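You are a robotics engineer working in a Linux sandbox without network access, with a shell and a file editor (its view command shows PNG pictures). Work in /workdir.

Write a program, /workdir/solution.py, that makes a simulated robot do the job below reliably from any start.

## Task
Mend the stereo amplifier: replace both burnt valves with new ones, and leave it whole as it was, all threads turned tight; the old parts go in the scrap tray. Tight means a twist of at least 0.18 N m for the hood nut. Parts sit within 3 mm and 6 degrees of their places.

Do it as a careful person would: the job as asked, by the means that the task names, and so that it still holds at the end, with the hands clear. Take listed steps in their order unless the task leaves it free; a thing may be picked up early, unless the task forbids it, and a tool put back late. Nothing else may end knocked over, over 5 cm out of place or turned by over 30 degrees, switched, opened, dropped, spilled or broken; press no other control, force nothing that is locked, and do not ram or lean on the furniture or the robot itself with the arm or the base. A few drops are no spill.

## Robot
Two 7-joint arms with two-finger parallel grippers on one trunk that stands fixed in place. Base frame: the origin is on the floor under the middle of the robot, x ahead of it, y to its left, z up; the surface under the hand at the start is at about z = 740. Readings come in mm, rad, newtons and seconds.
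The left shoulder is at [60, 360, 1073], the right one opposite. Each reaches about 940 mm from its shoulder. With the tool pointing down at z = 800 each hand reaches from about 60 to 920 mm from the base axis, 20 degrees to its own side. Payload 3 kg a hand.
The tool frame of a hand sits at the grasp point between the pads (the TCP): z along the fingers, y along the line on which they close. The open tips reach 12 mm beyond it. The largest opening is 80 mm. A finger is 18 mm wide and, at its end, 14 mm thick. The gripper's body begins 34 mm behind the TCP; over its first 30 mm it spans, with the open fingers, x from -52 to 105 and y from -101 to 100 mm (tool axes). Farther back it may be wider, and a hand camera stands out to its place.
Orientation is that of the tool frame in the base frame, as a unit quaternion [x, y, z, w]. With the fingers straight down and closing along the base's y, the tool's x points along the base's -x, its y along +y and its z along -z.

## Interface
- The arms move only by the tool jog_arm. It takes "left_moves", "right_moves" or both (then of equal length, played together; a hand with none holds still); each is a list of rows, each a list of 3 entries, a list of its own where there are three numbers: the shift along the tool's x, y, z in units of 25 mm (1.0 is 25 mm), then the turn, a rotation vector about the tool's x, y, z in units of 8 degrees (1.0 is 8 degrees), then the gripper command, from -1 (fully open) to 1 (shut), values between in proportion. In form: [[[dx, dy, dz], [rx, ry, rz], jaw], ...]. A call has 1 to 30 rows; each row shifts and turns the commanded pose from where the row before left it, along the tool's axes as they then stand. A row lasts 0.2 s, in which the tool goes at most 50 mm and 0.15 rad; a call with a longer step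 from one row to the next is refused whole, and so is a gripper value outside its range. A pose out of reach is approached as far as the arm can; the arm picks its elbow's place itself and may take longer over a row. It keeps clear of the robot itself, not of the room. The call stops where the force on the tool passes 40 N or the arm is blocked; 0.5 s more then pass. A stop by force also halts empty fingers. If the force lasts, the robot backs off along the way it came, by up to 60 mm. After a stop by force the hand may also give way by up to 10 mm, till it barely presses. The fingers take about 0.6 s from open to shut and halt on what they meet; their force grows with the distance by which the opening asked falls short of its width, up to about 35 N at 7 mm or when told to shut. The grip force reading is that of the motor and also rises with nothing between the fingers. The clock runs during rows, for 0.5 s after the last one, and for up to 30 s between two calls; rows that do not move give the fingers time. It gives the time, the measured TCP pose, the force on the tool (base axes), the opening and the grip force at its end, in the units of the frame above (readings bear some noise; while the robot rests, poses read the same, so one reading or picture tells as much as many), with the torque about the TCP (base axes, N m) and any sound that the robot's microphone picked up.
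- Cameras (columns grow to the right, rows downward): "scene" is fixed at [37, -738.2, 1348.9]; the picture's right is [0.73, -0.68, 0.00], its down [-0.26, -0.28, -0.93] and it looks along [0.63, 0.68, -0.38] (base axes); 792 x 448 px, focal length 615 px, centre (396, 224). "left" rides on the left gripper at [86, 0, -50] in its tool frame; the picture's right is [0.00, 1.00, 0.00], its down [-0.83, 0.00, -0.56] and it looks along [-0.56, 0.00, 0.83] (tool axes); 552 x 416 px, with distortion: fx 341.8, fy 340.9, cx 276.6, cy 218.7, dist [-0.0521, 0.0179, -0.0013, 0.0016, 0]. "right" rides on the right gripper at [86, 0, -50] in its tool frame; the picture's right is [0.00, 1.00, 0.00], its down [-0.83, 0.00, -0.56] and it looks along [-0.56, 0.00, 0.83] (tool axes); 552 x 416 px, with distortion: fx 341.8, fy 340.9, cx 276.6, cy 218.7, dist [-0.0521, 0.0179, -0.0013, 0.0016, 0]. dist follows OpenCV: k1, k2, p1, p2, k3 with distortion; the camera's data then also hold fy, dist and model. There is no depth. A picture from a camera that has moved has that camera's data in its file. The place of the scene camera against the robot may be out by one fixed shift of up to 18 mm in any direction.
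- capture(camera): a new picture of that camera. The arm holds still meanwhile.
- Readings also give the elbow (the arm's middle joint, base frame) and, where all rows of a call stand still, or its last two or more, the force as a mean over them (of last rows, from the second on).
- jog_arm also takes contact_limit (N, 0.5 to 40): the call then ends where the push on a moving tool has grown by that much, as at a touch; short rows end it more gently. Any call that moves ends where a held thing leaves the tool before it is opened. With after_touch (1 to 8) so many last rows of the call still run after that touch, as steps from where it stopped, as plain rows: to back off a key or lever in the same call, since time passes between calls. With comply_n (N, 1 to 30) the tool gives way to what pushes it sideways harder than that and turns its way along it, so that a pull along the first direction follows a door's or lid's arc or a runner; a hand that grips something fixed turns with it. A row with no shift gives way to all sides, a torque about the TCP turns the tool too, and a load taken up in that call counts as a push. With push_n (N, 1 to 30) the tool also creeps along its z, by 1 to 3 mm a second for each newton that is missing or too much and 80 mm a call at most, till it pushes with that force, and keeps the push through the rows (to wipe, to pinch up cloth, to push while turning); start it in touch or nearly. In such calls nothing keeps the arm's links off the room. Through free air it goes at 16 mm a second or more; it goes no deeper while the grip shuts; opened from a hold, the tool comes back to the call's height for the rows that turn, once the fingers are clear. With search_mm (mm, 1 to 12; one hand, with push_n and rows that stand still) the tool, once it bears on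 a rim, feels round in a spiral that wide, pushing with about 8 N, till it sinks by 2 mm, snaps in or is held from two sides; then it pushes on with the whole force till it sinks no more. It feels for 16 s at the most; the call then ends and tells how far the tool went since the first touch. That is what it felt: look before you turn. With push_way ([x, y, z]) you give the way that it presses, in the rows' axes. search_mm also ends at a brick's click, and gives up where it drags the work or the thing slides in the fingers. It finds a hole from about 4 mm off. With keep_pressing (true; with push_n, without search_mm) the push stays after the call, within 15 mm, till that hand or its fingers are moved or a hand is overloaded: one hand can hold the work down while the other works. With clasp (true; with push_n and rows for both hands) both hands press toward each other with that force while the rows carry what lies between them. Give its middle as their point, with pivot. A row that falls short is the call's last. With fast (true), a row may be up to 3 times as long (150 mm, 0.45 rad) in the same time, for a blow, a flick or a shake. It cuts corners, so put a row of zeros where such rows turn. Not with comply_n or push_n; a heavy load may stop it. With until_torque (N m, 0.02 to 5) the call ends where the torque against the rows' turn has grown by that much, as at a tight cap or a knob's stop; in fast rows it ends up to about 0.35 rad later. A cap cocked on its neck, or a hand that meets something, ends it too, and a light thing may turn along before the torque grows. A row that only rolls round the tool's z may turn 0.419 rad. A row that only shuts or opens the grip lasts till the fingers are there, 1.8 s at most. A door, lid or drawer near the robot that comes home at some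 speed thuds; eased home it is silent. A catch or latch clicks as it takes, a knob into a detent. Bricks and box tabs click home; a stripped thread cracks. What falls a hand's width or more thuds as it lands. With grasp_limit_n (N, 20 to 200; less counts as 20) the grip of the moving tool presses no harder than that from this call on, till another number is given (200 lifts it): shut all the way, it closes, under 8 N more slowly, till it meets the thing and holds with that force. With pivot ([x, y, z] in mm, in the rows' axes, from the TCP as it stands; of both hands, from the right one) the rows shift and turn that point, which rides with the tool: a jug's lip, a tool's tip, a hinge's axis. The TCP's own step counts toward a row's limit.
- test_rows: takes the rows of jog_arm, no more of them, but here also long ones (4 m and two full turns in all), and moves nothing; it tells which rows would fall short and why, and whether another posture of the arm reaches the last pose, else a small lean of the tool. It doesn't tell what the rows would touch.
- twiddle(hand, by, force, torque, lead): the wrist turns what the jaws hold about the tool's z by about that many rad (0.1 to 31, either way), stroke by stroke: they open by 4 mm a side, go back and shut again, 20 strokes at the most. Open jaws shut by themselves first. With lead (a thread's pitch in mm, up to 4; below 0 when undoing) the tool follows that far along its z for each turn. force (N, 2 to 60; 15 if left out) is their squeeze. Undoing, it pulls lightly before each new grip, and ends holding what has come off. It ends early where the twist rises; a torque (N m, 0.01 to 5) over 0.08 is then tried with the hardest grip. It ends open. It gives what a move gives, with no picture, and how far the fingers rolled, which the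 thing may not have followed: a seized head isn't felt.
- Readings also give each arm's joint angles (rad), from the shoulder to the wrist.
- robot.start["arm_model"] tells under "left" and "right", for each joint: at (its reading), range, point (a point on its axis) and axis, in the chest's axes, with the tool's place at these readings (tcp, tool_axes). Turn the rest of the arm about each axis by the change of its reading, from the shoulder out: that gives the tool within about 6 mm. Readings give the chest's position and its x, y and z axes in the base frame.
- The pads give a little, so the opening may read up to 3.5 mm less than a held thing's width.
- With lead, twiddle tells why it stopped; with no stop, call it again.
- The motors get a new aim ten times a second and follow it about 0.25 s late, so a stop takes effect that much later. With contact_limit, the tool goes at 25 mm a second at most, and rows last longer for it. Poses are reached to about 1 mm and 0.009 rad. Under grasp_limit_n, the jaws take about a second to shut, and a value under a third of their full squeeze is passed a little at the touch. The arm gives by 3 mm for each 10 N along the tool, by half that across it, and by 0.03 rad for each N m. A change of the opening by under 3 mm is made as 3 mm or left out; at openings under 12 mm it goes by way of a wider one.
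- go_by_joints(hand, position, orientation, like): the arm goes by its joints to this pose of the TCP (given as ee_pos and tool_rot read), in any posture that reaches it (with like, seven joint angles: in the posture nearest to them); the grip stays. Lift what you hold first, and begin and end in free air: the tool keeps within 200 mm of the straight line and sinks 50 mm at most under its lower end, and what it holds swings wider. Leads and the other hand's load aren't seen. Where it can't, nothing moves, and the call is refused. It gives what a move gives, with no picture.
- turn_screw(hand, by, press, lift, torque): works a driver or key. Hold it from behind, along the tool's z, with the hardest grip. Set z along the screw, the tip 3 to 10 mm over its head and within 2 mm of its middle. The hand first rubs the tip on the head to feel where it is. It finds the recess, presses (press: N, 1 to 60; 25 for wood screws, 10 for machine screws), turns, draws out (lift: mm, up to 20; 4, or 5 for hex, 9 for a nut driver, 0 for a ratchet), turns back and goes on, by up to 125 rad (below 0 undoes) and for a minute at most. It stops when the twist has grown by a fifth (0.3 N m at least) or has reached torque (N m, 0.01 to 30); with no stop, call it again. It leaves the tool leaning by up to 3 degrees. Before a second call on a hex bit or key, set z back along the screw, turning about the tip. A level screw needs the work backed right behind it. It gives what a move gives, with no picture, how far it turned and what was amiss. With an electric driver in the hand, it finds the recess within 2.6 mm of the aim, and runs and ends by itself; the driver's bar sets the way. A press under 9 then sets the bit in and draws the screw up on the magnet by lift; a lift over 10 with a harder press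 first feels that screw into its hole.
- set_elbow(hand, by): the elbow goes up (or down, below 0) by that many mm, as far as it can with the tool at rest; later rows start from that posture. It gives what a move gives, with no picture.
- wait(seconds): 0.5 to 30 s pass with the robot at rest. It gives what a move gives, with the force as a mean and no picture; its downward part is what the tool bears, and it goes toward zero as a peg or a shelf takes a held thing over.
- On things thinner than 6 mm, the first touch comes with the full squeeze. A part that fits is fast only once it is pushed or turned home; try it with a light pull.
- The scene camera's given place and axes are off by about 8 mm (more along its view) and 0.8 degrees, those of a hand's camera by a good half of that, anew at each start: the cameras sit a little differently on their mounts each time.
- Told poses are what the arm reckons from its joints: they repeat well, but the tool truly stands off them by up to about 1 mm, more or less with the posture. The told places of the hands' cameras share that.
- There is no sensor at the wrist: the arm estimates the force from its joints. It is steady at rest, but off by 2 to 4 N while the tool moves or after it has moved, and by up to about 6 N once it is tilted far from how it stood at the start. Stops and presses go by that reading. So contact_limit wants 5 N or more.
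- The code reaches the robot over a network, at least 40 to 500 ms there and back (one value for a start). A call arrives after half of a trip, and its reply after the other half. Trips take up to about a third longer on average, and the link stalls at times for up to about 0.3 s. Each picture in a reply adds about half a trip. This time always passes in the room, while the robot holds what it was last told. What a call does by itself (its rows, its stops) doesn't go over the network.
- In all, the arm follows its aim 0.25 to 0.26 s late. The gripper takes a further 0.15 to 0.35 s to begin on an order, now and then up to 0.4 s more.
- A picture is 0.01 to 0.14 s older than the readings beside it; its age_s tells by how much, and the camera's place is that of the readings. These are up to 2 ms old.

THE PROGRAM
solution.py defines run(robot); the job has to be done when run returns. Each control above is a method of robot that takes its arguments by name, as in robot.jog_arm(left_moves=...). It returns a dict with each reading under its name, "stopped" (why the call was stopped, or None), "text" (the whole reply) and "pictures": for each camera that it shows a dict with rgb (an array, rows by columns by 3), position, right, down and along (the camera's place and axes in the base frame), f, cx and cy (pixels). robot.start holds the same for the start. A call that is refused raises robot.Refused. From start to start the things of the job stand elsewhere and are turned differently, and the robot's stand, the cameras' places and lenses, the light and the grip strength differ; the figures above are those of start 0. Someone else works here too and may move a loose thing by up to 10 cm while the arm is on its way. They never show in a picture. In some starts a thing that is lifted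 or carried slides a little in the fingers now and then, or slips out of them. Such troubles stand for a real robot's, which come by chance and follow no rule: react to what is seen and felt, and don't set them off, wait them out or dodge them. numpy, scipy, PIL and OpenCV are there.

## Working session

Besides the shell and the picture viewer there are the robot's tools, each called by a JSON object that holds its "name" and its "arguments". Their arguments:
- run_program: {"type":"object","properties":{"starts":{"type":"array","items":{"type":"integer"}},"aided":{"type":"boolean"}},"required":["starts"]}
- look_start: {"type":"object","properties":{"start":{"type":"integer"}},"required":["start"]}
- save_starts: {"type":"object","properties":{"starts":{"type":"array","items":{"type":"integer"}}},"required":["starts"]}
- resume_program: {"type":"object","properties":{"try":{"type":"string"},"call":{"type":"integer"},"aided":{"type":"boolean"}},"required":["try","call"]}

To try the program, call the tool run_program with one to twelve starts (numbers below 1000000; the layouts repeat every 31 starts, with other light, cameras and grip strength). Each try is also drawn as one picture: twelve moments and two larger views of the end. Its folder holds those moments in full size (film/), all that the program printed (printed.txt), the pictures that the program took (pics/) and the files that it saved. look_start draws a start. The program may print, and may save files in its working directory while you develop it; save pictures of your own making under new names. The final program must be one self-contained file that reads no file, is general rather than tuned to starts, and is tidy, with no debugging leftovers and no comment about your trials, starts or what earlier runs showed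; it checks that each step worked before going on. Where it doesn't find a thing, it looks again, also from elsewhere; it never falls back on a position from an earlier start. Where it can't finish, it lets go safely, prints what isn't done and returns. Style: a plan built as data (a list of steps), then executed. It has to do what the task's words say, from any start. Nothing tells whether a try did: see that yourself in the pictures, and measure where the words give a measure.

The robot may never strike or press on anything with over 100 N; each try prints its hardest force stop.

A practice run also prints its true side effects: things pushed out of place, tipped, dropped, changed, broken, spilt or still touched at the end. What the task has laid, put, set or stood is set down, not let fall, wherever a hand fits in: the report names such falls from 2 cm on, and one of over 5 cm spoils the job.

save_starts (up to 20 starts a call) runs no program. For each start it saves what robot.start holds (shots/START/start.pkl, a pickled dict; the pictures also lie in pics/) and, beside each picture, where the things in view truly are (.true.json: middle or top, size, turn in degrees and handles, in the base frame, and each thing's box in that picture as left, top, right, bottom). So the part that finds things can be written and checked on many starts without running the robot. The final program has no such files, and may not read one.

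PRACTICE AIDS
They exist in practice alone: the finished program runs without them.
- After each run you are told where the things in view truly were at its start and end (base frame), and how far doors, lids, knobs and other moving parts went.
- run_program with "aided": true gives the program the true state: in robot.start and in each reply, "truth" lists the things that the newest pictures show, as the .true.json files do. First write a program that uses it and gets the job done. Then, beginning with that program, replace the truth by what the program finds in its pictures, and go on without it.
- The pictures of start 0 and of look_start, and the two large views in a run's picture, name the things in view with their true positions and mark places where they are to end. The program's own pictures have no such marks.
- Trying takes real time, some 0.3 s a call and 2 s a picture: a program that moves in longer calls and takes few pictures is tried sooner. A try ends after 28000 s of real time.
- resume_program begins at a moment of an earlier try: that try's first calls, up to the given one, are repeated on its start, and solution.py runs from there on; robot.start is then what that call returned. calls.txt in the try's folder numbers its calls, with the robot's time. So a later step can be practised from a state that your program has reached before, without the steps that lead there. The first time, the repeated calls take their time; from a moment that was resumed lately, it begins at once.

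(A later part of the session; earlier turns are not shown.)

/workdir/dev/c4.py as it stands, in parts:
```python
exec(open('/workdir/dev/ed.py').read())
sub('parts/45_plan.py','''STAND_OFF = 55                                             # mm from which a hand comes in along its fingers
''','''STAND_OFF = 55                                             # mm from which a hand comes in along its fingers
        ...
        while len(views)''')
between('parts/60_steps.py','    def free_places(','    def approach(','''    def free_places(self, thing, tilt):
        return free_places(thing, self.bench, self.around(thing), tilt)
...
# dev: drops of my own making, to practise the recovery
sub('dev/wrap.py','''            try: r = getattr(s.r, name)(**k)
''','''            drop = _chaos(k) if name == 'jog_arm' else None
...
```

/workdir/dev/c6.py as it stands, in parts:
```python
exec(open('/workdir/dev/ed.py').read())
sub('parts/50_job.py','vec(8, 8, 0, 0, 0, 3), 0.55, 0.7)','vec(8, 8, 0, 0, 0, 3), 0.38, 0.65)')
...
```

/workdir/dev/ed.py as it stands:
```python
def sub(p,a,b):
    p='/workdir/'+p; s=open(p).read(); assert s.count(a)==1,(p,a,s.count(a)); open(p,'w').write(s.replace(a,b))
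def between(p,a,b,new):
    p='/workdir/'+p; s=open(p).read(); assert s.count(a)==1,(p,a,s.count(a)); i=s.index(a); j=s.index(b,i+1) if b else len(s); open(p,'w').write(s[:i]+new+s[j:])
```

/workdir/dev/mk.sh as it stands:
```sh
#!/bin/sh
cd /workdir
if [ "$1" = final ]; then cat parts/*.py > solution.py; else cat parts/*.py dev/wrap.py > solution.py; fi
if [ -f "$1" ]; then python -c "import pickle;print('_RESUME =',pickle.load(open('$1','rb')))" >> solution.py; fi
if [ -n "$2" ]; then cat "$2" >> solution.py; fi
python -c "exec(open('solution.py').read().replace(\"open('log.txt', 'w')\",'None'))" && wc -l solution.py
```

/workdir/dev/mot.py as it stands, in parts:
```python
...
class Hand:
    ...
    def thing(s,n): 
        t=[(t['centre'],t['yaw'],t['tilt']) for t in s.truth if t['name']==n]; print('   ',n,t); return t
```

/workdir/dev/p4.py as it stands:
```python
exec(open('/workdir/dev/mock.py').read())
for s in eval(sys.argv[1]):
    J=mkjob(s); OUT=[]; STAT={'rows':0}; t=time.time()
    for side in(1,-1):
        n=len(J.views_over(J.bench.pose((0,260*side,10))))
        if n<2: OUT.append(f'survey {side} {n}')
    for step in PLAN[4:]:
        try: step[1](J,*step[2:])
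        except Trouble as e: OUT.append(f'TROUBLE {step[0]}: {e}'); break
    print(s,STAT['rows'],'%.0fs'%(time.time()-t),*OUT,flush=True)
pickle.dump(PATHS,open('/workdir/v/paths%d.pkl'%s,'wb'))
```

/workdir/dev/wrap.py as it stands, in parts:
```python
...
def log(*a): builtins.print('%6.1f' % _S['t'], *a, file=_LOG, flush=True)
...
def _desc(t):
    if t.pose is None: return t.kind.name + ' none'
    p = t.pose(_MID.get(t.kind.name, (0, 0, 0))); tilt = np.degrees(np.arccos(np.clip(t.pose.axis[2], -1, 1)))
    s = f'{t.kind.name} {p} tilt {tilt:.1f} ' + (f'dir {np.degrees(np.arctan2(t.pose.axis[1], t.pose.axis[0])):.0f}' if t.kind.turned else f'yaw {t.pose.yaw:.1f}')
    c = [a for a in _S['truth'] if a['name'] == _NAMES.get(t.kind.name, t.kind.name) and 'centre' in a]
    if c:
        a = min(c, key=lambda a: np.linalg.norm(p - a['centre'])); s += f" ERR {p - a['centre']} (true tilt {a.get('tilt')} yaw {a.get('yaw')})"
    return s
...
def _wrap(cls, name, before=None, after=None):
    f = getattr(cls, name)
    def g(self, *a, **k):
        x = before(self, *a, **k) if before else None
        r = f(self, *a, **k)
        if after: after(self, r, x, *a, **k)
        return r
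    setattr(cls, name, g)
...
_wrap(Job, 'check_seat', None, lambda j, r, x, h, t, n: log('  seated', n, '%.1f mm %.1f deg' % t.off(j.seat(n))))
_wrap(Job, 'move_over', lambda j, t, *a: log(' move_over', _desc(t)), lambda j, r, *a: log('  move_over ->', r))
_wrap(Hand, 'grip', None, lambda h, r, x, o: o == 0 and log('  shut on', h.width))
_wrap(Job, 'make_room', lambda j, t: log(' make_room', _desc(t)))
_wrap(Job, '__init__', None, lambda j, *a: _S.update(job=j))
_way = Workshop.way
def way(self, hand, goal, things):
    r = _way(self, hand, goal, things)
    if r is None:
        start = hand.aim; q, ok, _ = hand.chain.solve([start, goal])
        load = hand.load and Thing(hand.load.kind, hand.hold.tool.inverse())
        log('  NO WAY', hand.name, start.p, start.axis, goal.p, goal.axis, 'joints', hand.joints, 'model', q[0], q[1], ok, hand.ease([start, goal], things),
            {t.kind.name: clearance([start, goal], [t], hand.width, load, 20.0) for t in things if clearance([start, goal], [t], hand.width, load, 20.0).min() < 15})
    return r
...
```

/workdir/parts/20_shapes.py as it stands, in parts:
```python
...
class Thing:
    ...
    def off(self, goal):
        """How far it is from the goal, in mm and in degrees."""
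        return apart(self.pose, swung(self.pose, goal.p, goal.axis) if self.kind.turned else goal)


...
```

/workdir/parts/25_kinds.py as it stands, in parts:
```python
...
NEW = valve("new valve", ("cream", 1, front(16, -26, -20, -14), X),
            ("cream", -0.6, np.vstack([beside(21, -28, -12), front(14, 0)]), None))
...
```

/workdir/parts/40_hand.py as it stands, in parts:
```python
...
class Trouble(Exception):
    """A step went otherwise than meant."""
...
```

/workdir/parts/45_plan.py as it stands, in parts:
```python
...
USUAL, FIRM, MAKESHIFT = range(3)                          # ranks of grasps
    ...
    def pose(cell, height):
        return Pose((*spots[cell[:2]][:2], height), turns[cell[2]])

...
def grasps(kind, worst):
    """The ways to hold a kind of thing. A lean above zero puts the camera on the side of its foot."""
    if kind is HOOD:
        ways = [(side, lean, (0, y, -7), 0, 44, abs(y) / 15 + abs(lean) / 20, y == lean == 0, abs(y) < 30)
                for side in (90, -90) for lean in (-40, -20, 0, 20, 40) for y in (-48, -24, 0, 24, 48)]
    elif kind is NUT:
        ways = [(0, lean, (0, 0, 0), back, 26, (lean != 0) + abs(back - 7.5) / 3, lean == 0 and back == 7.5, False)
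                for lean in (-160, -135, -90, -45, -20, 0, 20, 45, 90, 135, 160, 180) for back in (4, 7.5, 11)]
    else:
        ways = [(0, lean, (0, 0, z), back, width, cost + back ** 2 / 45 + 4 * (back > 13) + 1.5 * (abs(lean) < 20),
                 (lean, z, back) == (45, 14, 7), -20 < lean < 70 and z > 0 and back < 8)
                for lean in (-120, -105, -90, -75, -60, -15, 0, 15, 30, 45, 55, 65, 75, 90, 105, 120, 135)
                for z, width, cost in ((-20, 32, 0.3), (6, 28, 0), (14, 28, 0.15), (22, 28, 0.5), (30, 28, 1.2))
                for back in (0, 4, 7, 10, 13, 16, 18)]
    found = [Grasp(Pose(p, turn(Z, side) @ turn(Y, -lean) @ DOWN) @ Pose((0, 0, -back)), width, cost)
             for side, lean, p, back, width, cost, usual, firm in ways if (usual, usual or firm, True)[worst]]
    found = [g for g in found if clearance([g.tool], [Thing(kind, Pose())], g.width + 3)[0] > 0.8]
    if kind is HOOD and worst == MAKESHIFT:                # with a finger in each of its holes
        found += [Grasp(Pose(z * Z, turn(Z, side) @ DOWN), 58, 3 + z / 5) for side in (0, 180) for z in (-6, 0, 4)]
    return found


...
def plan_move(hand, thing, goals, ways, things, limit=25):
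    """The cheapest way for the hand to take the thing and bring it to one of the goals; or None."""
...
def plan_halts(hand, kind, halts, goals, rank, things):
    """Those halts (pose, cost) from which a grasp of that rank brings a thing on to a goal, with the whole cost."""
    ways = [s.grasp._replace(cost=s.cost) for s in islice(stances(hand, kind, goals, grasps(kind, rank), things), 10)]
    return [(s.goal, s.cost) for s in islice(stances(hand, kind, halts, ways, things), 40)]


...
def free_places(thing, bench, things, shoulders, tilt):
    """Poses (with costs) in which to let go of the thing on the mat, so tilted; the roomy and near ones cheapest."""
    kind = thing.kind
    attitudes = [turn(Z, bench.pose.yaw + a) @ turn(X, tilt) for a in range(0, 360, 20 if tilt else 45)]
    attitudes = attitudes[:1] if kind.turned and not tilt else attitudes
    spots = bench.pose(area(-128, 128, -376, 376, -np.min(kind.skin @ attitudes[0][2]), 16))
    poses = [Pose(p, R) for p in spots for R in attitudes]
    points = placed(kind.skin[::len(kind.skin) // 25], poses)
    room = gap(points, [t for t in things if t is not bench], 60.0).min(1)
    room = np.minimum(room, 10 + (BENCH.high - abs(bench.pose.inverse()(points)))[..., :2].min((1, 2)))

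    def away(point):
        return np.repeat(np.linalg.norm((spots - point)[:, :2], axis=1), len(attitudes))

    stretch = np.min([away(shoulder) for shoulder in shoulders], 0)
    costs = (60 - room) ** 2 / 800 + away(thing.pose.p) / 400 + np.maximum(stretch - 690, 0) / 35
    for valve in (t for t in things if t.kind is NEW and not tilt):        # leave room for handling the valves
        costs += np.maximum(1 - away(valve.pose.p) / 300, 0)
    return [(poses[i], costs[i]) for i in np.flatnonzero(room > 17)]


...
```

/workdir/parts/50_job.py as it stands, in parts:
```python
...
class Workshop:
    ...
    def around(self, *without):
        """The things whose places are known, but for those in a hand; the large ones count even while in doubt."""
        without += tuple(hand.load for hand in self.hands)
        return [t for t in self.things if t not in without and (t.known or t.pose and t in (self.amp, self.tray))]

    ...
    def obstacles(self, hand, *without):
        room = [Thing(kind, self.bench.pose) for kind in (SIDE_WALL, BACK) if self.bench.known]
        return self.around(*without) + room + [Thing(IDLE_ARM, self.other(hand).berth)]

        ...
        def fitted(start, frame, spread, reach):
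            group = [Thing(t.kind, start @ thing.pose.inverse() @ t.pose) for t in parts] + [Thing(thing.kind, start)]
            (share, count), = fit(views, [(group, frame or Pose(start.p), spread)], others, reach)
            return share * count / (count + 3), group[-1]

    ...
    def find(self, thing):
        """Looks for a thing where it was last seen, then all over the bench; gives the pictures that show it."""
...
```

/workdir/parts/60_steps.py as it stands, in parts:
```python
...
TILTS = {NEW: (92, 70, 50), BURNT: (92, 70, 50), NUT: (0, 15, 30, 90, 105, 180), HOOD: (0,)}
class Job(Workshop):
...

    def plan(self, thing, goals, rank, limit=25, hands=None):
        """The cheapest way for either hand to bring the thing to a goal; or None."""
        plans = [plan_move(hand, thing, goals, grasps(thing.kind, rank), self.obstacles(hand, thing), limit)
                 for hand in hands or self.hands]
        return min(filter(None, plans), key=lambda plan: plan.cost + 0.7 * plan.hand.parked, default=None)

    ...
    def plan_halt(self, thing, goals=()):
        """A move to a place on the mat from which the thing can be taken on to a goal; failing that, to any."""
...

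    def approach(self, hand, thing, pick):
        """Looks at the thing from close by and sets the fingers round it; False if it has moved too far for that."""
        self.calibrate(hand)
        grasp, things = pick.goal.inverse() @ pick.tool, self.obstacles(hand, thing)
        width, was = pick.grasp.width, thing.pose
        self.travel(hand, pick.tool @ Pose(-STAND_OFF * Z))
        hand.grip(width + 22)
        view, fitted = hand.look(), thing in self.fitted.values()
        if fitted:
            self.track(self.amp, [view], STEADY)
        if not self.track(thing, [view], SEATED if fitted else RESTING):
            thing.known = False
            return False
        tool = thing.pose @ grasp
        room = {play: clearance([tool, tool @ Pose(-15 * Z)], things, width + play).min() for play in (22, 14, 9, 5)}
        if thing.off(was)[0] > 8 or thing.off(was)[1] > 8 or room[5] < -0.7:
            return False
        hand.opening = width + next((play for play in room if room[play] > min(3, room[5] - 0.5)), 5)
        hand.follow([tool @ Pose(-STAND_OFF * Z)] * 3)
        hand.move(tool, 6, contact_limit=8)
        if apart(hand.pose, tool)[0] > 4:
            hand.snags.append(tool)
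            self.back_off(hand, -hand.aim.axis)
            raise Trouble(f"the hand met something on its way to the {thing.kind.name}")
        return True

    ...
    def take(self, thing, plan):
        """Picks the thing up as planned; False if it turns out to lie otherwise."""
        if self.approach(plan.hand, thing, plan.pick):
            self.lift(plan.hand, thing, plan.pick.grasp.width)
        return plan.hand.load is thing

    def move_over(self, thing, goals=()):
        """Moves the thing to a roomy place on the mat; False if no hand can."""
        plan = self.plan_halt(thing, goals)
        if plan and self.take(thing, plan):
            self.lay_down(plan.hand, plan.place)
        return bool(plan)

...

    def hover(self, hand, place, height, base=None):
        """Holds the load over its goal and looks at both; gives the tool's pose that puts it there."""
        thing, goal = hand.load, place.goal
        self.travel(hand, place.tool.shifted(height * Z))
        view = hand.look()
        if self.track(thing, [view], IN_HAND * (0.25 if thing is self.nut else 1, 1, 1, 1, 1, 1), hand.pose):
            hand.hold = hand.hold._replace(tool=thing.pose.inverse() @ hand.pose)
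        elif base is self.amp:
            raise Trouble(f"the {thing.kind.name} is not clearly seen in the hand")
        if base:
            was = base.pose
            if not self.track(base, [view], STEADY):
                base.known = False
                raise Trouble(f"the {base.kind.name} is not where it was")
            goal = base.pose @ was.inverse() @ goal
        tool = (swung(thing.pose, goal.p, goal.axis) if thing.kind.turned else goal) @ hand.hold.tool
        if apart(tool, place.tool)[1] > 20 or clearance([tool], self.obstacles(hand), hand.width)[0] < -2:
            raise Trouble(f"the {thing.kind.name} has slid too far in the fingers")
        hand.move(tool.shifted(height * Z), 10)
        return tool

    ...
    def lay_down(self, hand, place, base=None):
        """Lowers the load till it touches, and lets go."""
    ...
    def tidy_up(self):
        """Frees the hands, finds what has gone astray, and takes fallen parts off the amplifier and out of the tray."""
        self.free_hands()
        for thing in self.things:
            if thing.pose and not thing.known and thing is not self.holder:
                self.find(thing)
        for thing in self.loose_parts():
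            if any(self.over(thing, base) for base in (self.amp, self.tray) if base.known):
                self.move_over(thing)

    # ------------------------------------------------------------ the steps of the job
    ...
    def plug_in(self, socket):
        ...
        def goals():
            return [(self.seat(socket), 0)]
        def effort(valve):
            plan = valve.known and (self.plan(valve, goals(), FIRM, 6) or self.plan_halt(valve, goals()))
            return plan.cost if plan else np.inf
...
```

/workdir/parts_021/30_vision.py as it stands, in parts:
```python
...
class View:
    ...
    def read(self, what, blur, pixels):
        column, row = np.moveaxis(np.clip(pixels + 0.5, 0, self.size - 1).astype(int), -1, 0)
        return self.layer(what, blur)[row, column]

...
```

```bash
cd /workdir && cat > /tmp/e.py <<'EOF'
exec(open('/workdir/dev/ed.py').read())
sub('parts/45_plan.py','DOWN), 58, 3','DOWN), 56, 3')
sub('parts/45_plan.py','''    stretch = np.min([away(shoulder) for shoulder in shoulders], 0)
    costs = (60 - room) ** 2 / 800 + away(thing.pose.p) / 400 + np.maximum(stretch - 690, 0) / 35
    for valve in (t for t in things if t.kind is NEW and not tilt):        # leave room for handling the valves
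        costs += np.maximum(1 - away(valve.pose.p) / 300, 0)
''','''    near, far = np.sort([away(shoulder) for shoulder in shoulders], 0)
    costs = (60 - room) ** 2 / 800 + away(thing.pose.p) / 400 + np.maximum(near - 690, 0) / 35
    for valve in (t for t in things if t.kind is NEW and not tilt):        # leave room for handling the valves,
        costs += np.maximum(1 - away(valve.pose.p) / 300, 0) + (far < 860)         # and for passing them on
''')
between('parts/60_steps.py','    def plan(self','    def approach(','''    def plan(self, thing, goals, rank, limit=25, hands=None, without=()):
        """The cheapest way for either hand to bring the thing to a goal; or None."""
        plans = [plan_move(hand, thing, goals, grasps(thing.kind, rank), self.obstacles(hand, thing, *without), limit)
                 for hand in hands or self.hands]
        return min(filter(None, plans), key=lambda plan: plan.cost + 0.7 * plan.hand.parked, default=None)

    def free_places(self, thing, tilt, *without):
        return free_places(thing, self.bench, self.around(thing, *without), [h.chain.shoulder for h in self.hands], tilt)

    def able_hands(self, thing, *without):
        """The hands that could get some grip on the thing, if those others were not there."""
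        return [hand for hand in self.hands if self.plan(thing, [(thing.pose, 0)], MAKESHIFT, 25, [hand], without)]

    def plan_relay(self, thing, goals, *without):
        """A move to a place on the mat from which the thing can be taken on to a goal; or None."""
        hands = self.able_hands(thing, *without)
        places = self.free_places(thing, TILTS[thing.kind][0], *without) if hands else []
        for rank in (USUAL, FIRM):
            plans = []
            for hand in hands:
                near = [(a, cost) for a, cost in places if np.linalg.norm((a.p - hand.chain.shoulder)[:2]) < 790]
                halts = [halt for h in self.hands
                         for halt in plan_halts(h, thing.kind, near, goals, rank, self.obstacles(h, thing, *without))]
                plans.append(self.plan(thing, halts, MAKESHIFT, 25, [hand], without))
            if any(plans):
                return min(filter(None, plans), key=lambda plan: plan.cost)
        return None

    def plan_shift(self, thing):
        """A move to any other place on the mat; or None."""
        hands = self.able_hands(thing)
        for tilt in TILTS[thing.kind] if hands else ():
            elsewhere = [(a, cost) for a, cost in self.free_places(thing, tilt) if thing.off(a)[0] > 100]
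            plan = self.plan(thing, elsewhere, MAKESHIFT, 25, hands)
            if plan:
                return plan
        return None

''')
between('parts/60_steps.py','    def move_over(','    def hover(','''    def move_over(self, thing, plan):
        """Moves the thing to another place on the mat, if there is a plan for that; tells whether there is."""
        if plan and self.take(thing, plan):
            self.lay_down(plan.hand, plan.place)
        return bool(plan)

    def loose_parts(self):
        return [t for t in (self.nut, self.hood, *self.new) if t.known and t not in self.fitted.values()]

    def rearrange(self, thing, goals):
        """Makes one move toward a better grip on the thing: of itself, or of a part that is in the way."""
        others = [t for t in self.loose_parts() if t is not thing]
        return (self.move_over(thing, self.plan_relay(thing, goals))
                or any(self.plan_relay(thing, goals, t) and self.move_over(t, self.plan_shift(t)) for t in others)
                or self.move_over(thing, self.plan_shift(thing))
                or any(self.able_hands(thing, t) and self.move_over(t, self.plan_shift(t)) for t in others))

    def fetch(self, thing, goals, rank=FIRM):
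        """Gets the thing into a hand, in a grip that suits one of the goals; gives the hand and that stance."""
        for _ in range(8):
            if not thing.known:
                self.find(thing)
            plan = self.plan(thing, goals(), rank, 6 if thing.kind is NEW else 25)
            if plan and self.take(thing, plan):
                return plan.hand, plan.place
            if not (plan or self.rearrange(thing, goals())):
                break
        thing.known = thing in self.fitted.values()
        raise Trouble(f"no grip on the {thing.kind.name} was found")

''')
sub('parts/60_steps.py','                self.move_over(thing)\n','                self.move_over(thing, self.plan_shift(thing))\n')
sub('parts/60_steps.py','self.plan_halt(valve, goals())','self.plan_relay(valve, goals())')
sub('dev/wrap.py',"_wrap(Job, 'make_room', lambda j, t: log(' make_room', _desc(t)))\n","")
sub('dev/wrap.py',"lambda j, t, *a: log(' move_over', _desc(t)), lambda j, r, *a: log('  move_over ->', r))","lambda j, t, p: log(' move_over', t.kind.name, p and round(p.cost, 1)))")
EOF
python /tmp/e.py; export OMP_NUM_THREADS=1; (python dev/p4.py '[24,9,25,0,22]' > /tmp/m1.txt 2>&1 &  python dev/p4.py '[20,26,8,17,30]' > /tmp/m2.txt 2>&1; wait); cat > dev/ms.sh <<'EOF'
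cat /tmp/m1.txt /tmp/m2.txt | sed 's/ t[0-9.]* z\[[0-9]*\] max [0-9]* mean [0-9]*//g; s/ t[0-9][0-9.]*//g; s/bur:[^ ]* >[^]]*][0-9.]* //g; s/NOROUTE room[^]]*] wound [0-9.]*/NR/g' | cut -c1-300
EOF
sh dev/ms.sh
```

```text
24 1158 57s nut:r0/0.1 >[-65, -368]2.9 hoo:l0/1.3 >[-65, 240]4.6 new:l-90/0.9 >[-65, -160]8.3 new:r55/2.1 new:l-105/0.4 >[95, 368]4.7 new:l45/1.2 hoo:l0/0.9 nut:r0/0.1
9 1027 55s nut:r0/0.1 >[-65, -368]2.9 hoo:l0/1.3 >[-65, 368]4.7 new:r45/2.0 new:l-90/0.4 >[-65, 192]4.2 new:l45/1.4 hoo:l0/0.9 nut:r0/0.1
25 1146 73s nut:r0/0.1 >[-65, -368]2.9 hoo:l0/1.3 >[79, 368]5.3 new:l-105/0.4 >[-65, 272]4.2 new:r45/2.2 new:l90/3.4 >[-65, 320]6.3 new:l45/1.3 hoo:l0/0.9 nut:r0/0.1
0 1102 68s nut:l0/0.1 >[-65, 192]1.7 hoo:l0/1.3 >[-65, 368]3.9 new:l-90/0.9 >[-65, -160]8.1 new:r55/2.0 new:l90/1.8 >[-65, 272]6.6 new:l45/1.9 hoo:l0/0.9 nut:l0/0.1
22 1128 64s nut:r0/0.1 >[143, -368]2.5 hoo:l0/1.3 >[-65, 368]4.1 new:l-105/0.4 >[-65, 192]4.2 new:r45/0.8 new:l90/0.3 >[95, 368]3.4 new:l45/1.2 hoo:l0/1.1 nut:r0/0.1
20 1176 84s nut:r0/0.2 >[-65, -368]2.9 hoo:l0/1.4 >[-65, 368]4.7 new:l-90/1.2 >[-65, 192]5.3 new:r45/1.0 new:l-90/6.6 >[-65, 224]9.9 new:l45/1.4 hoo:l0/0.9 nut:r0/0.1
26 1032 65s nut:l0/0.1 >[-65, 224]2.3 hoo:l0/1.3 >[79, 368]6.6 new:l90/2.7 >[-65, 176]8.0 new:r55/0.8 new:l55/2.0 hoo:l0/0.9 nut:l0/0.1
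8 1048 77s nut:r0/0.1 >[-65, -368]2.9 hoo:l0/1.3 >[-65, 368]5.7 new:l30/0.5 new:l-90/4.1 >[-65, 224]7.4 new:l45/1.4 hoo:l0/0.9 nut:r0/0.1
17 1161 60s nut:r0/0.1 >[-65, -368]2.9 hoo:l0/1.3 >[31, 368]4.6 new:l-90/0.4 >[-65, 176]4.2 new:r45/0.9 new:l-75/3.9 >[-65, 224]7.2 new:l45/1.4 hoo:l0/0.9 nut:r0/0.1
30 1070 91s nut:r0/0.1 >[-65, -176]1.8 hoo:r0/1.3 >[-65, 240]6.4 new:l-90/0.4 >[-49, 368]3.2 new:r45/0.9 new:l105/0.4 >[-65, 368]5.0 new:l45/2.3 hoo:r0/0.9 nut:r0/0.1
```

```bash
cd /workdir && cat >> dev/wrap.py <<'EOF'
import resource as _res
_run2 = run
def run(robot):
    _run2(robot); log('maxrss', _res.getrusage(0).ru_maxrss // 1024)
EOF
dev/mk.sh; rm -rf parts_021; cp -r parts parts_029; df -h /workdir | tail -1
```

```text
1792 solution.py
/dev/vda        252G  3.9G   78G   5% /
```

{"name": "run_program", "arguments": {"starts": [125,126,128,131,133,137,140,142,146,148,149,154], "aided": true}}

```text
start 125: the program ran to its end; ended at 913 s after 325 calls; force stops 0; side effects: none; picture: runs/029_start125/film.png
truly, at the start (base frame, mm): valve hood middle [654.0, -98.0, 862.0], turned -90.0 degrees; new valve middle [738.0, 219.0, 764.0], turned 84.0 degrees; new valve middle [666.0, 72.0, 777.0], turned 6.0 degrees; hood nut middle [654.0, -98.0, 881.0], turned -90.0 degrees; burnt valve middle [654.0, -56.0, 834.0], turned -90.0 degrees; burnt valve middle [654.0, -140.0, 834.0], turned -90.0 degrees; scrap top [679.0, -378.0, 752.0], turned -90.0 degrees; scrap tray middle [679.0, -378.0, 765.0], turned -90.0 degrees; valve holder middle [669.0, 162.0, 758.0], turned -90.0 degrees; stereo amplifier middle [682.0, -98.0, 817.0], turned -90.0 degrees
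truly, at the end (base frame, mm): valve hood middle [655.0, -98.0, 862.0], turned -90.0 degrees; new valve middle [654.0, -140.0, 834.0], turned -94.0 degrees; new valve middle [654.0, -56.0, 834.0], turned -26.0 degrees; hood nut middle [654.0, -98.0, 881.0], turned -133.0 degrees; burnt valve middle [678.0, -413.0, 768.0], turned -91.0 degrees; burnt valve middle [680.0, -353.0, 768.0], turned 87.0 degrees; scrap top [679.0, -378.0, 752.0], turned -90.0 degrees
[687] While trying to screw the hood nut on tight: the nut slipped out of the fingers.
[913] The amplifier is mended.
robot 913 s, real 1735 s, cpu 142 s, 325 calls, 47 looks

start 126: the program ran to its end; ended at 914 s after 324 calls; force stops 0; side effects: none; picture: runs/029_start126/film.png
truly, at the start (base frame, mm): valve hood middle [554.0, 2.0, 862.0], turned -90.0 degrees; new valve middle [631.0, 259.0, 764.0], turned 92.0 degrees; new valve middle [574.0, 189.0, 764.0], turned 0.0 degrees; hood nut middle [554.0, 2.0, 881.0], turned -90.0 degrees; burnt valve middle [554.0, 44.0, 834.0], turned -90.0 degrees; burnt valve middle [554.0, -40.0, 834.0], turned -90.0 degrees; scrap top [579.0, -278.0, 752.0], turned -90.0 degrees; scrap tray middle [579.0, -278.0, 765.0], turned -90.0 degrees; stereo amplifier middle [582.0, 2.0, 817.0], turned -90.0 degrees; valve holder middle [569.0, 262.0, 758.0], turned -90.0 degrees; kit board middle [609.0, 2.0, 744.0], turned -90.0 degrees
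truly, at the end (base frame, mm): valve hood middle [555.0, 2.0, 862.0], turned -90.0 degrees; new valve middle [555.0, -40.0, 835.0], turned -27.0 degrees; new valve middle [554.0, 44.0, 834.0], turned 56.0 degrees; hood nut middle [554.0, 2.0, 881.0], turned -59.0 degrees; burnt valve middle [578.0, -251.0, 768.0], turned 87.0 degrees; burnt valve middle [581.0, -302.0, 768.0], turned 83.0 degrees; scrap top [579.0, -278.0, 752.0], turned -90.0 degrees
[308] While trying to unscrew the hood nut and set it aside: the nut slipped out of the fingers.
[914] The amplifier is mended.
robot 914 s, real 1653 s, cpu 125 s, 324 calls, 47 looks

start 128: the program ran to its end; ended at 899 s after 301 calls; force stops 0; side effects: none; picture: runs/029_start128/film.png
truly, at the start (base frame, mm): valve hood middle [604.0, -148.0, 862.0], turned -90.0 degrees; new valve middle [641.0, 182.0, 764.0], turned 154.0 degrees; new valve middle [650.0, 45.0, 764.0], turned -2.0 degrees; hood nut middle [604.0, -148.0, 881.0], turned -90.0 degrees; burnt valve middle [604.0, -106.0, 834.0], turned -90.0 degrees; burnt valve middle [604.0, -190.0, 834.0], turned -90.0 degrees; scrap top [629.0, -428.0, 752.0], turned -90.0 degrees; valve holder middle [619.0, 112.0, 758.0], turned -90.0 degrees; scrap tray middle [629.0, -428.0, 765.0], turned -90.0 degrees; stereo amplifier middle [632.0, -148.0, 817.0], turned -90.0 degrees
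truly, at the end (base frame, mm): valve hood middle [604.0, -148.0, 862.0], turned -90.0 degrees; new valve middle [604.0, -190.0, 834.0], turned -71.0 degrees; new valve middle [604.0, -106.0, 834.0], turned 122.0 degrees; hood nut middle [604.0, -148.0, 881.0], turned -119.0 degrees; burnt valve middle [627.0, -390.0, 768.0], turned 89.0 degrees; burnt valve middle [632.0, -448.0, 768.0], turned 89.0 degrees; scrap top [629.0, -428.0, 752.0], turned -90.0 degrees
truly, parts that move: teal mailer right front ear turns from 90 (shut) to 0 (open) degrees: -0 at the start, -0 to -0 on the way, -0 at the end; teal mailer front wall turns from 90 (shut) to 0 (open) degrees: 0 at the start, 0 to 0 on the way, 0 at the end
[899] The amplifier is mended.
robot 899 s, real 1616 s, cpu 130 s, 301 calls, 44 looks

start 131: the program ran to its end; ended at 907 s after 325 calls; force stops 0; side effects: none; picture: runs/029_start131/film.png
truly, at the start (base frame, mm): valve hood middle [654.0, -48.0, 862.0], turned -90.0 degrees; new valve middle [605.0, 274.0, 764.0], turned 85.0 degrees; new valve middle [612.0, 165.0, 764.0], turned -124.0 degrees; hood nut middle [654.0, -48.0, 881.0], turned -90.0 degrees; burnt valve middle [654.0, -6.0, 834.0], turned -90.0 degrees; burnt valve middle [654.0, -90.0, 834.0], turned -90.0 degrees; scrap top [679.0, -328.0, 752.0], turned -90.0 degrees; valve holder middle [669.0, 212.0, 758.0], turned -90.0 degrees; scrap tray middle [679.0, -328.0, 765.0], turned -90.0 degrees
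truly, at the end (base frame, mm): valve hood middle [654.0, -48.0, 862.0], turned -90.0 degrees; new valve middle [654.0, -90.0, 834.0], turned -72.0 degrees; new valve middle [653.0, -6.0, 834.0], turned 80.0 degrees; hood nut middle [654.0, -48.0, 881.0], turned -107.0 degrees; burnt valve middle [676.0, -291.0, 768.0], turned -90.0 degrees; burnt valve middle [682.0, -351.0, 768.0], turned 86.0 degrees; scrap top [679.0, -328.0, 752.0], turned -90.0 degrees
truly, parts that move: teal mailer right front ear turns from 90 (shut) to 0 (open) degrees: -0 at the start, -0 to -0 on the way, -0 at the end; teal mailer front wall turns from 90 (shut) to 0 (open) degrees: 0 at the start, 0 to 0 on the way, 0 at the end
[907] The amplifier is mended.
robot 907 s, real 1657 s, cpu 129 s, 325 calls, 46 looks

start 133: the program ran to its end; ended at 861 s after 308 calls; force stops 0; side effects: none; picture: runs/029_start133/film.png
truly, at the start (base frame, mm): valve hood middle [704.0, 2.0, 862.0], turned -90.0 degrees; new valve middle [738.0, 360.0, 764.0], turned 37.0 degrees; new valve middle [691.0, 167.0, 764.0], turned 154.0 degrees; hood nut middle [704.0, 2.0, 881.0], turned -90.0 degrees; burnt valve middle [704.0, 44.0, 834.0], turned -90.0 degrees; burnt valve middle [704.0, -40.0, 834.0], turned -90.0 degrees; scrap top [729.0, -278.0, 752.0], turned -90.0 degrees; valve holder middle [719.0, 262.0, 758.0], turned -90.0 degrees; scrap tray middle [729.0, -278.0, 765.0], turned -90.0 degrees; stereo amplifier middle [732.0, 2.0, 817.0], turned -90.0 degrees; kit board middle [759.0, 2.0, 744.0], turned -90.0 degrees
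truly, at the end (base frame, mm): valve hood middle [703.0, 3.0, 862.0], turned -89.0 degrees; new valve middle [704.0, 44.0, 834.0], turned 100.0 degrees; new valve middle [704.0, -40.0, 834.0], turned -94.0 degrees; hood nut middle [704.0, 2.0, 881.0], turned -150.0 degrees; burnt valve middle [735.0, -233.0, 768.0], turned -88.0 degrees; burnt valve middle [727.0, -314.0, 768.0], turned 85.0 degrees; scrap top [729.0, -278.0, 752.0], turned -90.0 degrees
truly, parts that move: teal mailer right front ear turns from 90 (shut) to 0 (open) degrees: -0 at the start, -0 to -0 on the way, -0 at the end; teal mailer front wall turns from 90 (shut) to 0 (open) degrees: 0 at the start, 0 to 0 on the way, 0 at the end; teal mailer left front ear turns from 90 (shut) to 0 (open) degrees: -0 at the start, -0 to -0 on the way, -0 at the end
[861] The amplifier is mended.
robot 861 s, real 1484 s, cpu 108 s, 308 calls, 45 looks

start 137: the program ran to its end; ended at 941 s after 297 calls; force stops 0; side effects: none; picture: runs/029_start137/film.png
truly, at the start (base frame, mm): valve hood middle [504.0, -48.0, 862.0], turned -90.0 degrees; new valve middle [555.0, 308.0, 764.0], turned -147.0 degrees; new valve middle [450.0, 152.0, 764.0], turned -42.0 degrees; hood nut middle [504.0, -48.0, 881.0], turned -90.0 degrees; burnt valve middle [504.0, -6.0, 834.0], turned -90.0 degrees; burnt valve middle [504.0, -90.0, 834.0], turned -90.0 degrees; scrap top [529.0, -328.0, 752.0], turned -90.0 degrees; valve holder middle [519.0, 212.0, 758.0], turned -90.0 degrees; scrap tray middle [529.0, -328.0, 765.0], turned -90.0 degrees; stereo amplifier middle [532.0, -48.0, 817.0], turned -90.0 degrees
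truly, at the end (base frame, mm): valve hood middle [504.0, -47.0, 862.0], turned -90.0 degrees; new valve middle [504.0, -6.0, 834.0], turned 95.0 degrees; new valve middle [504.0, -90.0, 834.0], turned -48.0 degrees; hood nut middle [504.0, -48.0, 881.0], turned -98.0 degrees; burnt valve middle [529.0, -302.0, 768.0], turned 88.0 degrees; burnt valve middle [531.0, -354.0, 768.0], turned 79.0 degrees; scrap top [529.0, -328.0, 752.0], turned -90.0 degrees
[941] The amplifier is mended.
robot 941 s, real 1599 s, cpu 109 s, 297 calls, 44 looks

start 140: the program ran to its end; ended at 927 s after 340 calls; force stops 0; side effects: none; picture: runs/029_start140/film.png
truly, at the start (base frame, mm): valve hood middle [454.0, 2.0, 862.0], turned -90.0 degrees; new valve middle [469.0, 375.0, 764.0], turned -46.0 degrees; new valve middle [484.0, 167.0, 764.0], turned -18.0 degrees; hood nut middle [454.0, 2.0, 881.0], turned -90.0 degrees; burnt valve middle [454.0, 44.0, 834.0], turned -90.0 degrees; burnt valve middle [454.0, -40.0, 834.0], turned -90.0 degrees; scrap top [479.0, -278.0, 752.0], turned -90.0 degrees; valve holder middle [469.0, 262.0, 758.0], turned -90.0 degrees; stereo amplifier middle [482.0, 2.0, 817.0], turned -90.0 degrees
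truly, at the end (base frame, mm): valve hood middle [454.0, 2.0, 862.0], turned -89.0 degrees; new valve middle [454.0, -40.0, 834.0], turned -90.0 degrees; new valve middle [452.0, 45.0, 835.0], turned 95.0 degrees; hood nut middle [454.0, 2.0, 881.0], turned -20.0 degrees; burnt valve middle [479.0, -250.0, 768.0], turned 87.0 degrees; burnt valve middle [480.0, -303.0, 768.0], turned 83.0 degrees; scrap top [479.0, -278.0, 752.0], turned -90.0 degrees
truly, parts that move: teal mailer front wall turns from 90 (shut) to 0 (open) degrees: 0 at the start, 0 to 0 on the way, 0 at the end
[704] While trying to screw the hood nut on tight: the hand met something on its way to the nut.
[927] The amplifier is mended.
robot 927 s, real 1615 s, cpu 121 s, 340 calls, 49 looks

start 142: the program ran to its end; ended at 851 s after 312 calls; force stops 0; side effects: none; picture: runs/029_start142/film.png
truly, at the start (base frame, mm): valve hood middle [499.0, -426.0, 862.0], turned -135.0 degrees; new valve middle [698.0, -148.0, 763.0], turned 112.0 degrees; new valve middle [639.0, -310.0, 763.0], turned -140.0 degrees; hood nut middle [499.0, -426.0, 881.0], turned -135.0 degrees; burnt valve middle [529.0, -396.0, 834.0], turned -135.0 degrees; burnt valve middle [470.0, -455.0, 834.0], turned -135.0 degrees; scrap top [319.0, -641.0, 752.0], turned -135.0 degrees; stereo amplifier middle [519.0, -446.0, 817.0], turned -135.0 degrees; kit board middle [538.0, -465.0, 744.0], turned -135.0 degrees; scrap tray middle [319.0, -641.0, 765.0], turned -135.0 degrees
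truly, at the end (base frame, mm): valve hood middle [499.0, -425.0, 862.0], turned -130.0 degrees; new valve middle [470.0, -455.0, 834.0], turned 109.0 degrees; new valve middle [528.0, -394.0, 837.0], turned 98.0 degrees; hood nut middle [499.0, -426.0, 881.0], turned 66.0 degrees; burnt valve middle [339.0, -623.0, 768.0], turned 43.0 degrees; burnt valve middle [299.0, -664.0, 768.0], turned -72.0 degrees; scrap top [319.0, -641.0, 752.0], turned -135.0 degrees
truly, parts that move: teal mailer right front ear turns from 90 (shut) to 0 (open) degrees: -0 at the start, -0 to -0 on the way, -0 at the end; teal mailer front wall turns from 90 (shut) to 0 (open) degrees: 0 at the start, 0 to 0 on the way, 0 at the end; teal mailer left front ear turns from 90 (shut) to 0 (open) degrees: -0 at the start, -0 to -0 on the way, -0 at the end
[851] The amplifier is mended.
robot 851 s, real 1556 s, cpu 115 s, 312 calls, 45 looks

start 146: the program ran to its end; ended at 909 s after 329 calls; force stops 0; side effects: none; picture: runs/029_start146/film.png
truly, at the start (base frame, mm): valve hood middle [654.0, 2.0, 862.0], turned -90.0 degrees; new valve middle [723.0, 344.0, 764.0], turned -145.0 degrees; new valve middle [723.0, 178.0, 764.0], turned -95.0 degrees; hood nut middle [654.0, 2.0, 881.0], turned -90.0 degrees; burnt valve middle [654.0, 44.0, 834.0], turned -90.0 degrees; burnt valve middle [654.0, -40.0, 834.0], turned -90.0 degrees; scrap top [679.0, -278.0, 752.0], turned -90.0 degrees; valve holder middle [669.0, 262.0, 758.0], turned -90.0 degrees
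truly, at the end (base frame, mm): valve hood middle [653.0, 3.0, 862.0], turned -90.0 degrees; new valve middle [655.0, -40.0, 834.0], turned -71.0 degrees; new valve middle [654.0, 44.0, 834.0], turned 32.0 degrees; hood nut middle [654.0, 2.0, 881.0], turned -106.0 degrees; burnt valve middle [678.0, -239.0, 768.0], turned -90.0 degrees; burnt valve middle [680.0, -299.0, 768.0], turned 87.0 degrees; scrap top [679.0, -278.0, 752.0], turned -90.0 degrees
[909] The amplifier is mended.
robot 909 s, real 1741 s, cpu 119 s, 329 calls, 47 looks

start 148: the program ran to its end; ended at 903 s after 324 calls; force stops 0; side effects: none; picture: runs/029_start148/film.png
truly, at the start (base frame, mm): valve hood middle [704.0, 52.0, 862.0], turned -90.0 degrees; new valve middle [736.0, 430.0, 763.0], turned -35.0 degrees; new valve middle [770.0, 249.0, 763.0], turned -168.0 degrees; hood nut middle [704.0, 52.0, 881.0], turned -90.0 degrees; burnt valve middle [704.0, 94.0, 834.0], turned -90.0 degrees; burnt valve middle [704.0, 10.0, 834.0], turned -90.0 degrees; scrap top [729.0, -228.0, 752.0], turned -90.0 degrees; scrap tray middle [729.0, -228.0, 765.0], turned -90.0 degrees; valve holder middle [719.0, 312.0, 758.0], turned -90.0 degrees; stereo amplifier middle [732.0, 52.0, 817.0], turned -90.0 degrees; kit board middle [759.0, 52.0, 744.0], turned -90.0 degrees
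truly, at the end (base frame, mm): valve hood middle [704.0, 53.0, 862.0], turned -90.0 degrees; new valve middle [704.0, 10.0, 834.0], turned -48.0 degrees; new valve middle [704.0, 94.0, 834.0], turned 54.0 degrees; hood nut middle [704.0, 52.0, 881.0], turned -168.0 degrees; burnt valve middle [741.0, -183.0, 768.0], turned -88.0 degrees; burnt valve middle [722.0, -264.0, 768.0], turned 83.0 degrees; scrap top [729.0, -228.0, 752.0], turned -90.0 degrees
truly, parts that move: teal mailer right front ear turns from 90 (shut) to 0 (open) degrees: -0 at the start, -0 to -0 on the way, -0 at the end; teal mailer front wall turns from 90 (shut) to 0 (open) degrees: 0 at the start, 0 to 0 on the way, 0 at the end
[903] The amplifier is mended.
robot 903 s, real 1683 s, cpu 105 s, 324 calls, 46 looks

start 149: the program ran to its end; ended at 928 s after 331 calls; force stops 0; side effects: none; picture: runs/029_start149/film.png
truly, at the start (base frame, mm): valve hood middle [704.0, 2.0, 862.0], turned -90.0 degrees; new valve middle [689.0, 331.0, 764.0], turned 176.0 degrees; new valve middle [748.0, 181.0, 764.0], turned -180.0 degrees; hood nut middle [704.0, 2.0, 881.0], turned -90.0 degrees; burnt valve middle [704.0, 44.0, 834.0], turned -90.0 degrees; burnt valve middle [704.0, -40.0, 834.0], turned -90.0 degrees; scrap top [729.0, -278.0, 752.0], turned -90.0 degrees; scrap tray middle [729.0, -278.0, 765.0], turned -90.0 degrees; valve holder middle [719.0, 262.0, 758.0], turned -90.0 degrees
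truly, at the end (base frame, mm): valve hood middle [703.0, 3.0, 862.0], turned -90.0 degrees; new valve middle [704.0, -40.0, 834.0], turned -71.0 degrees; new valve middle [704.0, 44.0, 834.0], turned 34.0 degrees; hood nut middle [704.0, 2.0, 881.0], turned -176.0 degrees; burnt valve middle [735.0, -233.0, 768.0], turned -88.0 degrees; burnt valve middle [732.0, -312.0, 768.0], turned 87.0 degrees; scrap top [729.0, -278.0, 752.0], turned -90.0 degrees
[928] The amplifier is mended.
robot 928 s, real 1741 s, cpu 124 s, 331 calls, 47 looks

start 154: the program ran to its end; ended at 1024 s after 328 calls; force stops 0; side effects: none; picture: runs/029_start154/film.png
truly, at the start (base frame, mm): valve hood middle [704.0, -148.0, 862.0], turned -90.0 degrees; new valve middle [795.0, 205.0, 764.0], turned 60.0 degrees; new valve middle [797.0, 86.0, 764.0], turned -39.0 degrees; hood nut middle [704.0, -148.0, 881.0], turned -90.0 degrees; burnt valve middle [704.0, -106.0, 834.0], turned -90.0 degrees; burnt valve middle [704.0, -190.0, 834.0], turned -90.0 degrees; scrap top [729.0, -428.0, 752.0], turned -90.0 degrees; valve holder middle [719.0, 112.0, 758.0], turned -90.0 degrees; scrap tray middle [729.0, -428.0, 765.0], turned -90.0 degrees; stereo amplifier middle [732.0, -148.0, 817.0], turned -90.0 degrees
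truly, at the end (base frame, mm): valve hood middle [705.0, -147.0, 862.0], turned -90.0 degrees; new valve middle [704.0, -190.0, 834.0], turned -94.0 degrees; new valve middle [704.0, -106.0, 834.0], turned 101.0 degrees; hood nut middle [704.0, -148.0, 881.0], turned -112.0 degrees; burnt valve middle [742.0, -382.0, 768.0], turned -91.0 degrees; burnt valve middle [725.0, -466.0, 768.0], turned 80.0 degrees; scrap top [729.0, -428.0, 752.0], turned -90.0 degrees
truly, parts that move: teal mailer right front ear turns from 90 (shut) to 0 (open) degrees: -0 at the start, -0 to -0 on the way, -0 at the end; teal mailer front wall turns from 90 (shut) to 0 (open) degrees: 0 at the start, 0 to 0 on the way, 0 at the end
[1024] The amplifier is mended.
robot 1024 s, real 1706 s, cpu 143 s, 328 calls, 47 looks
```

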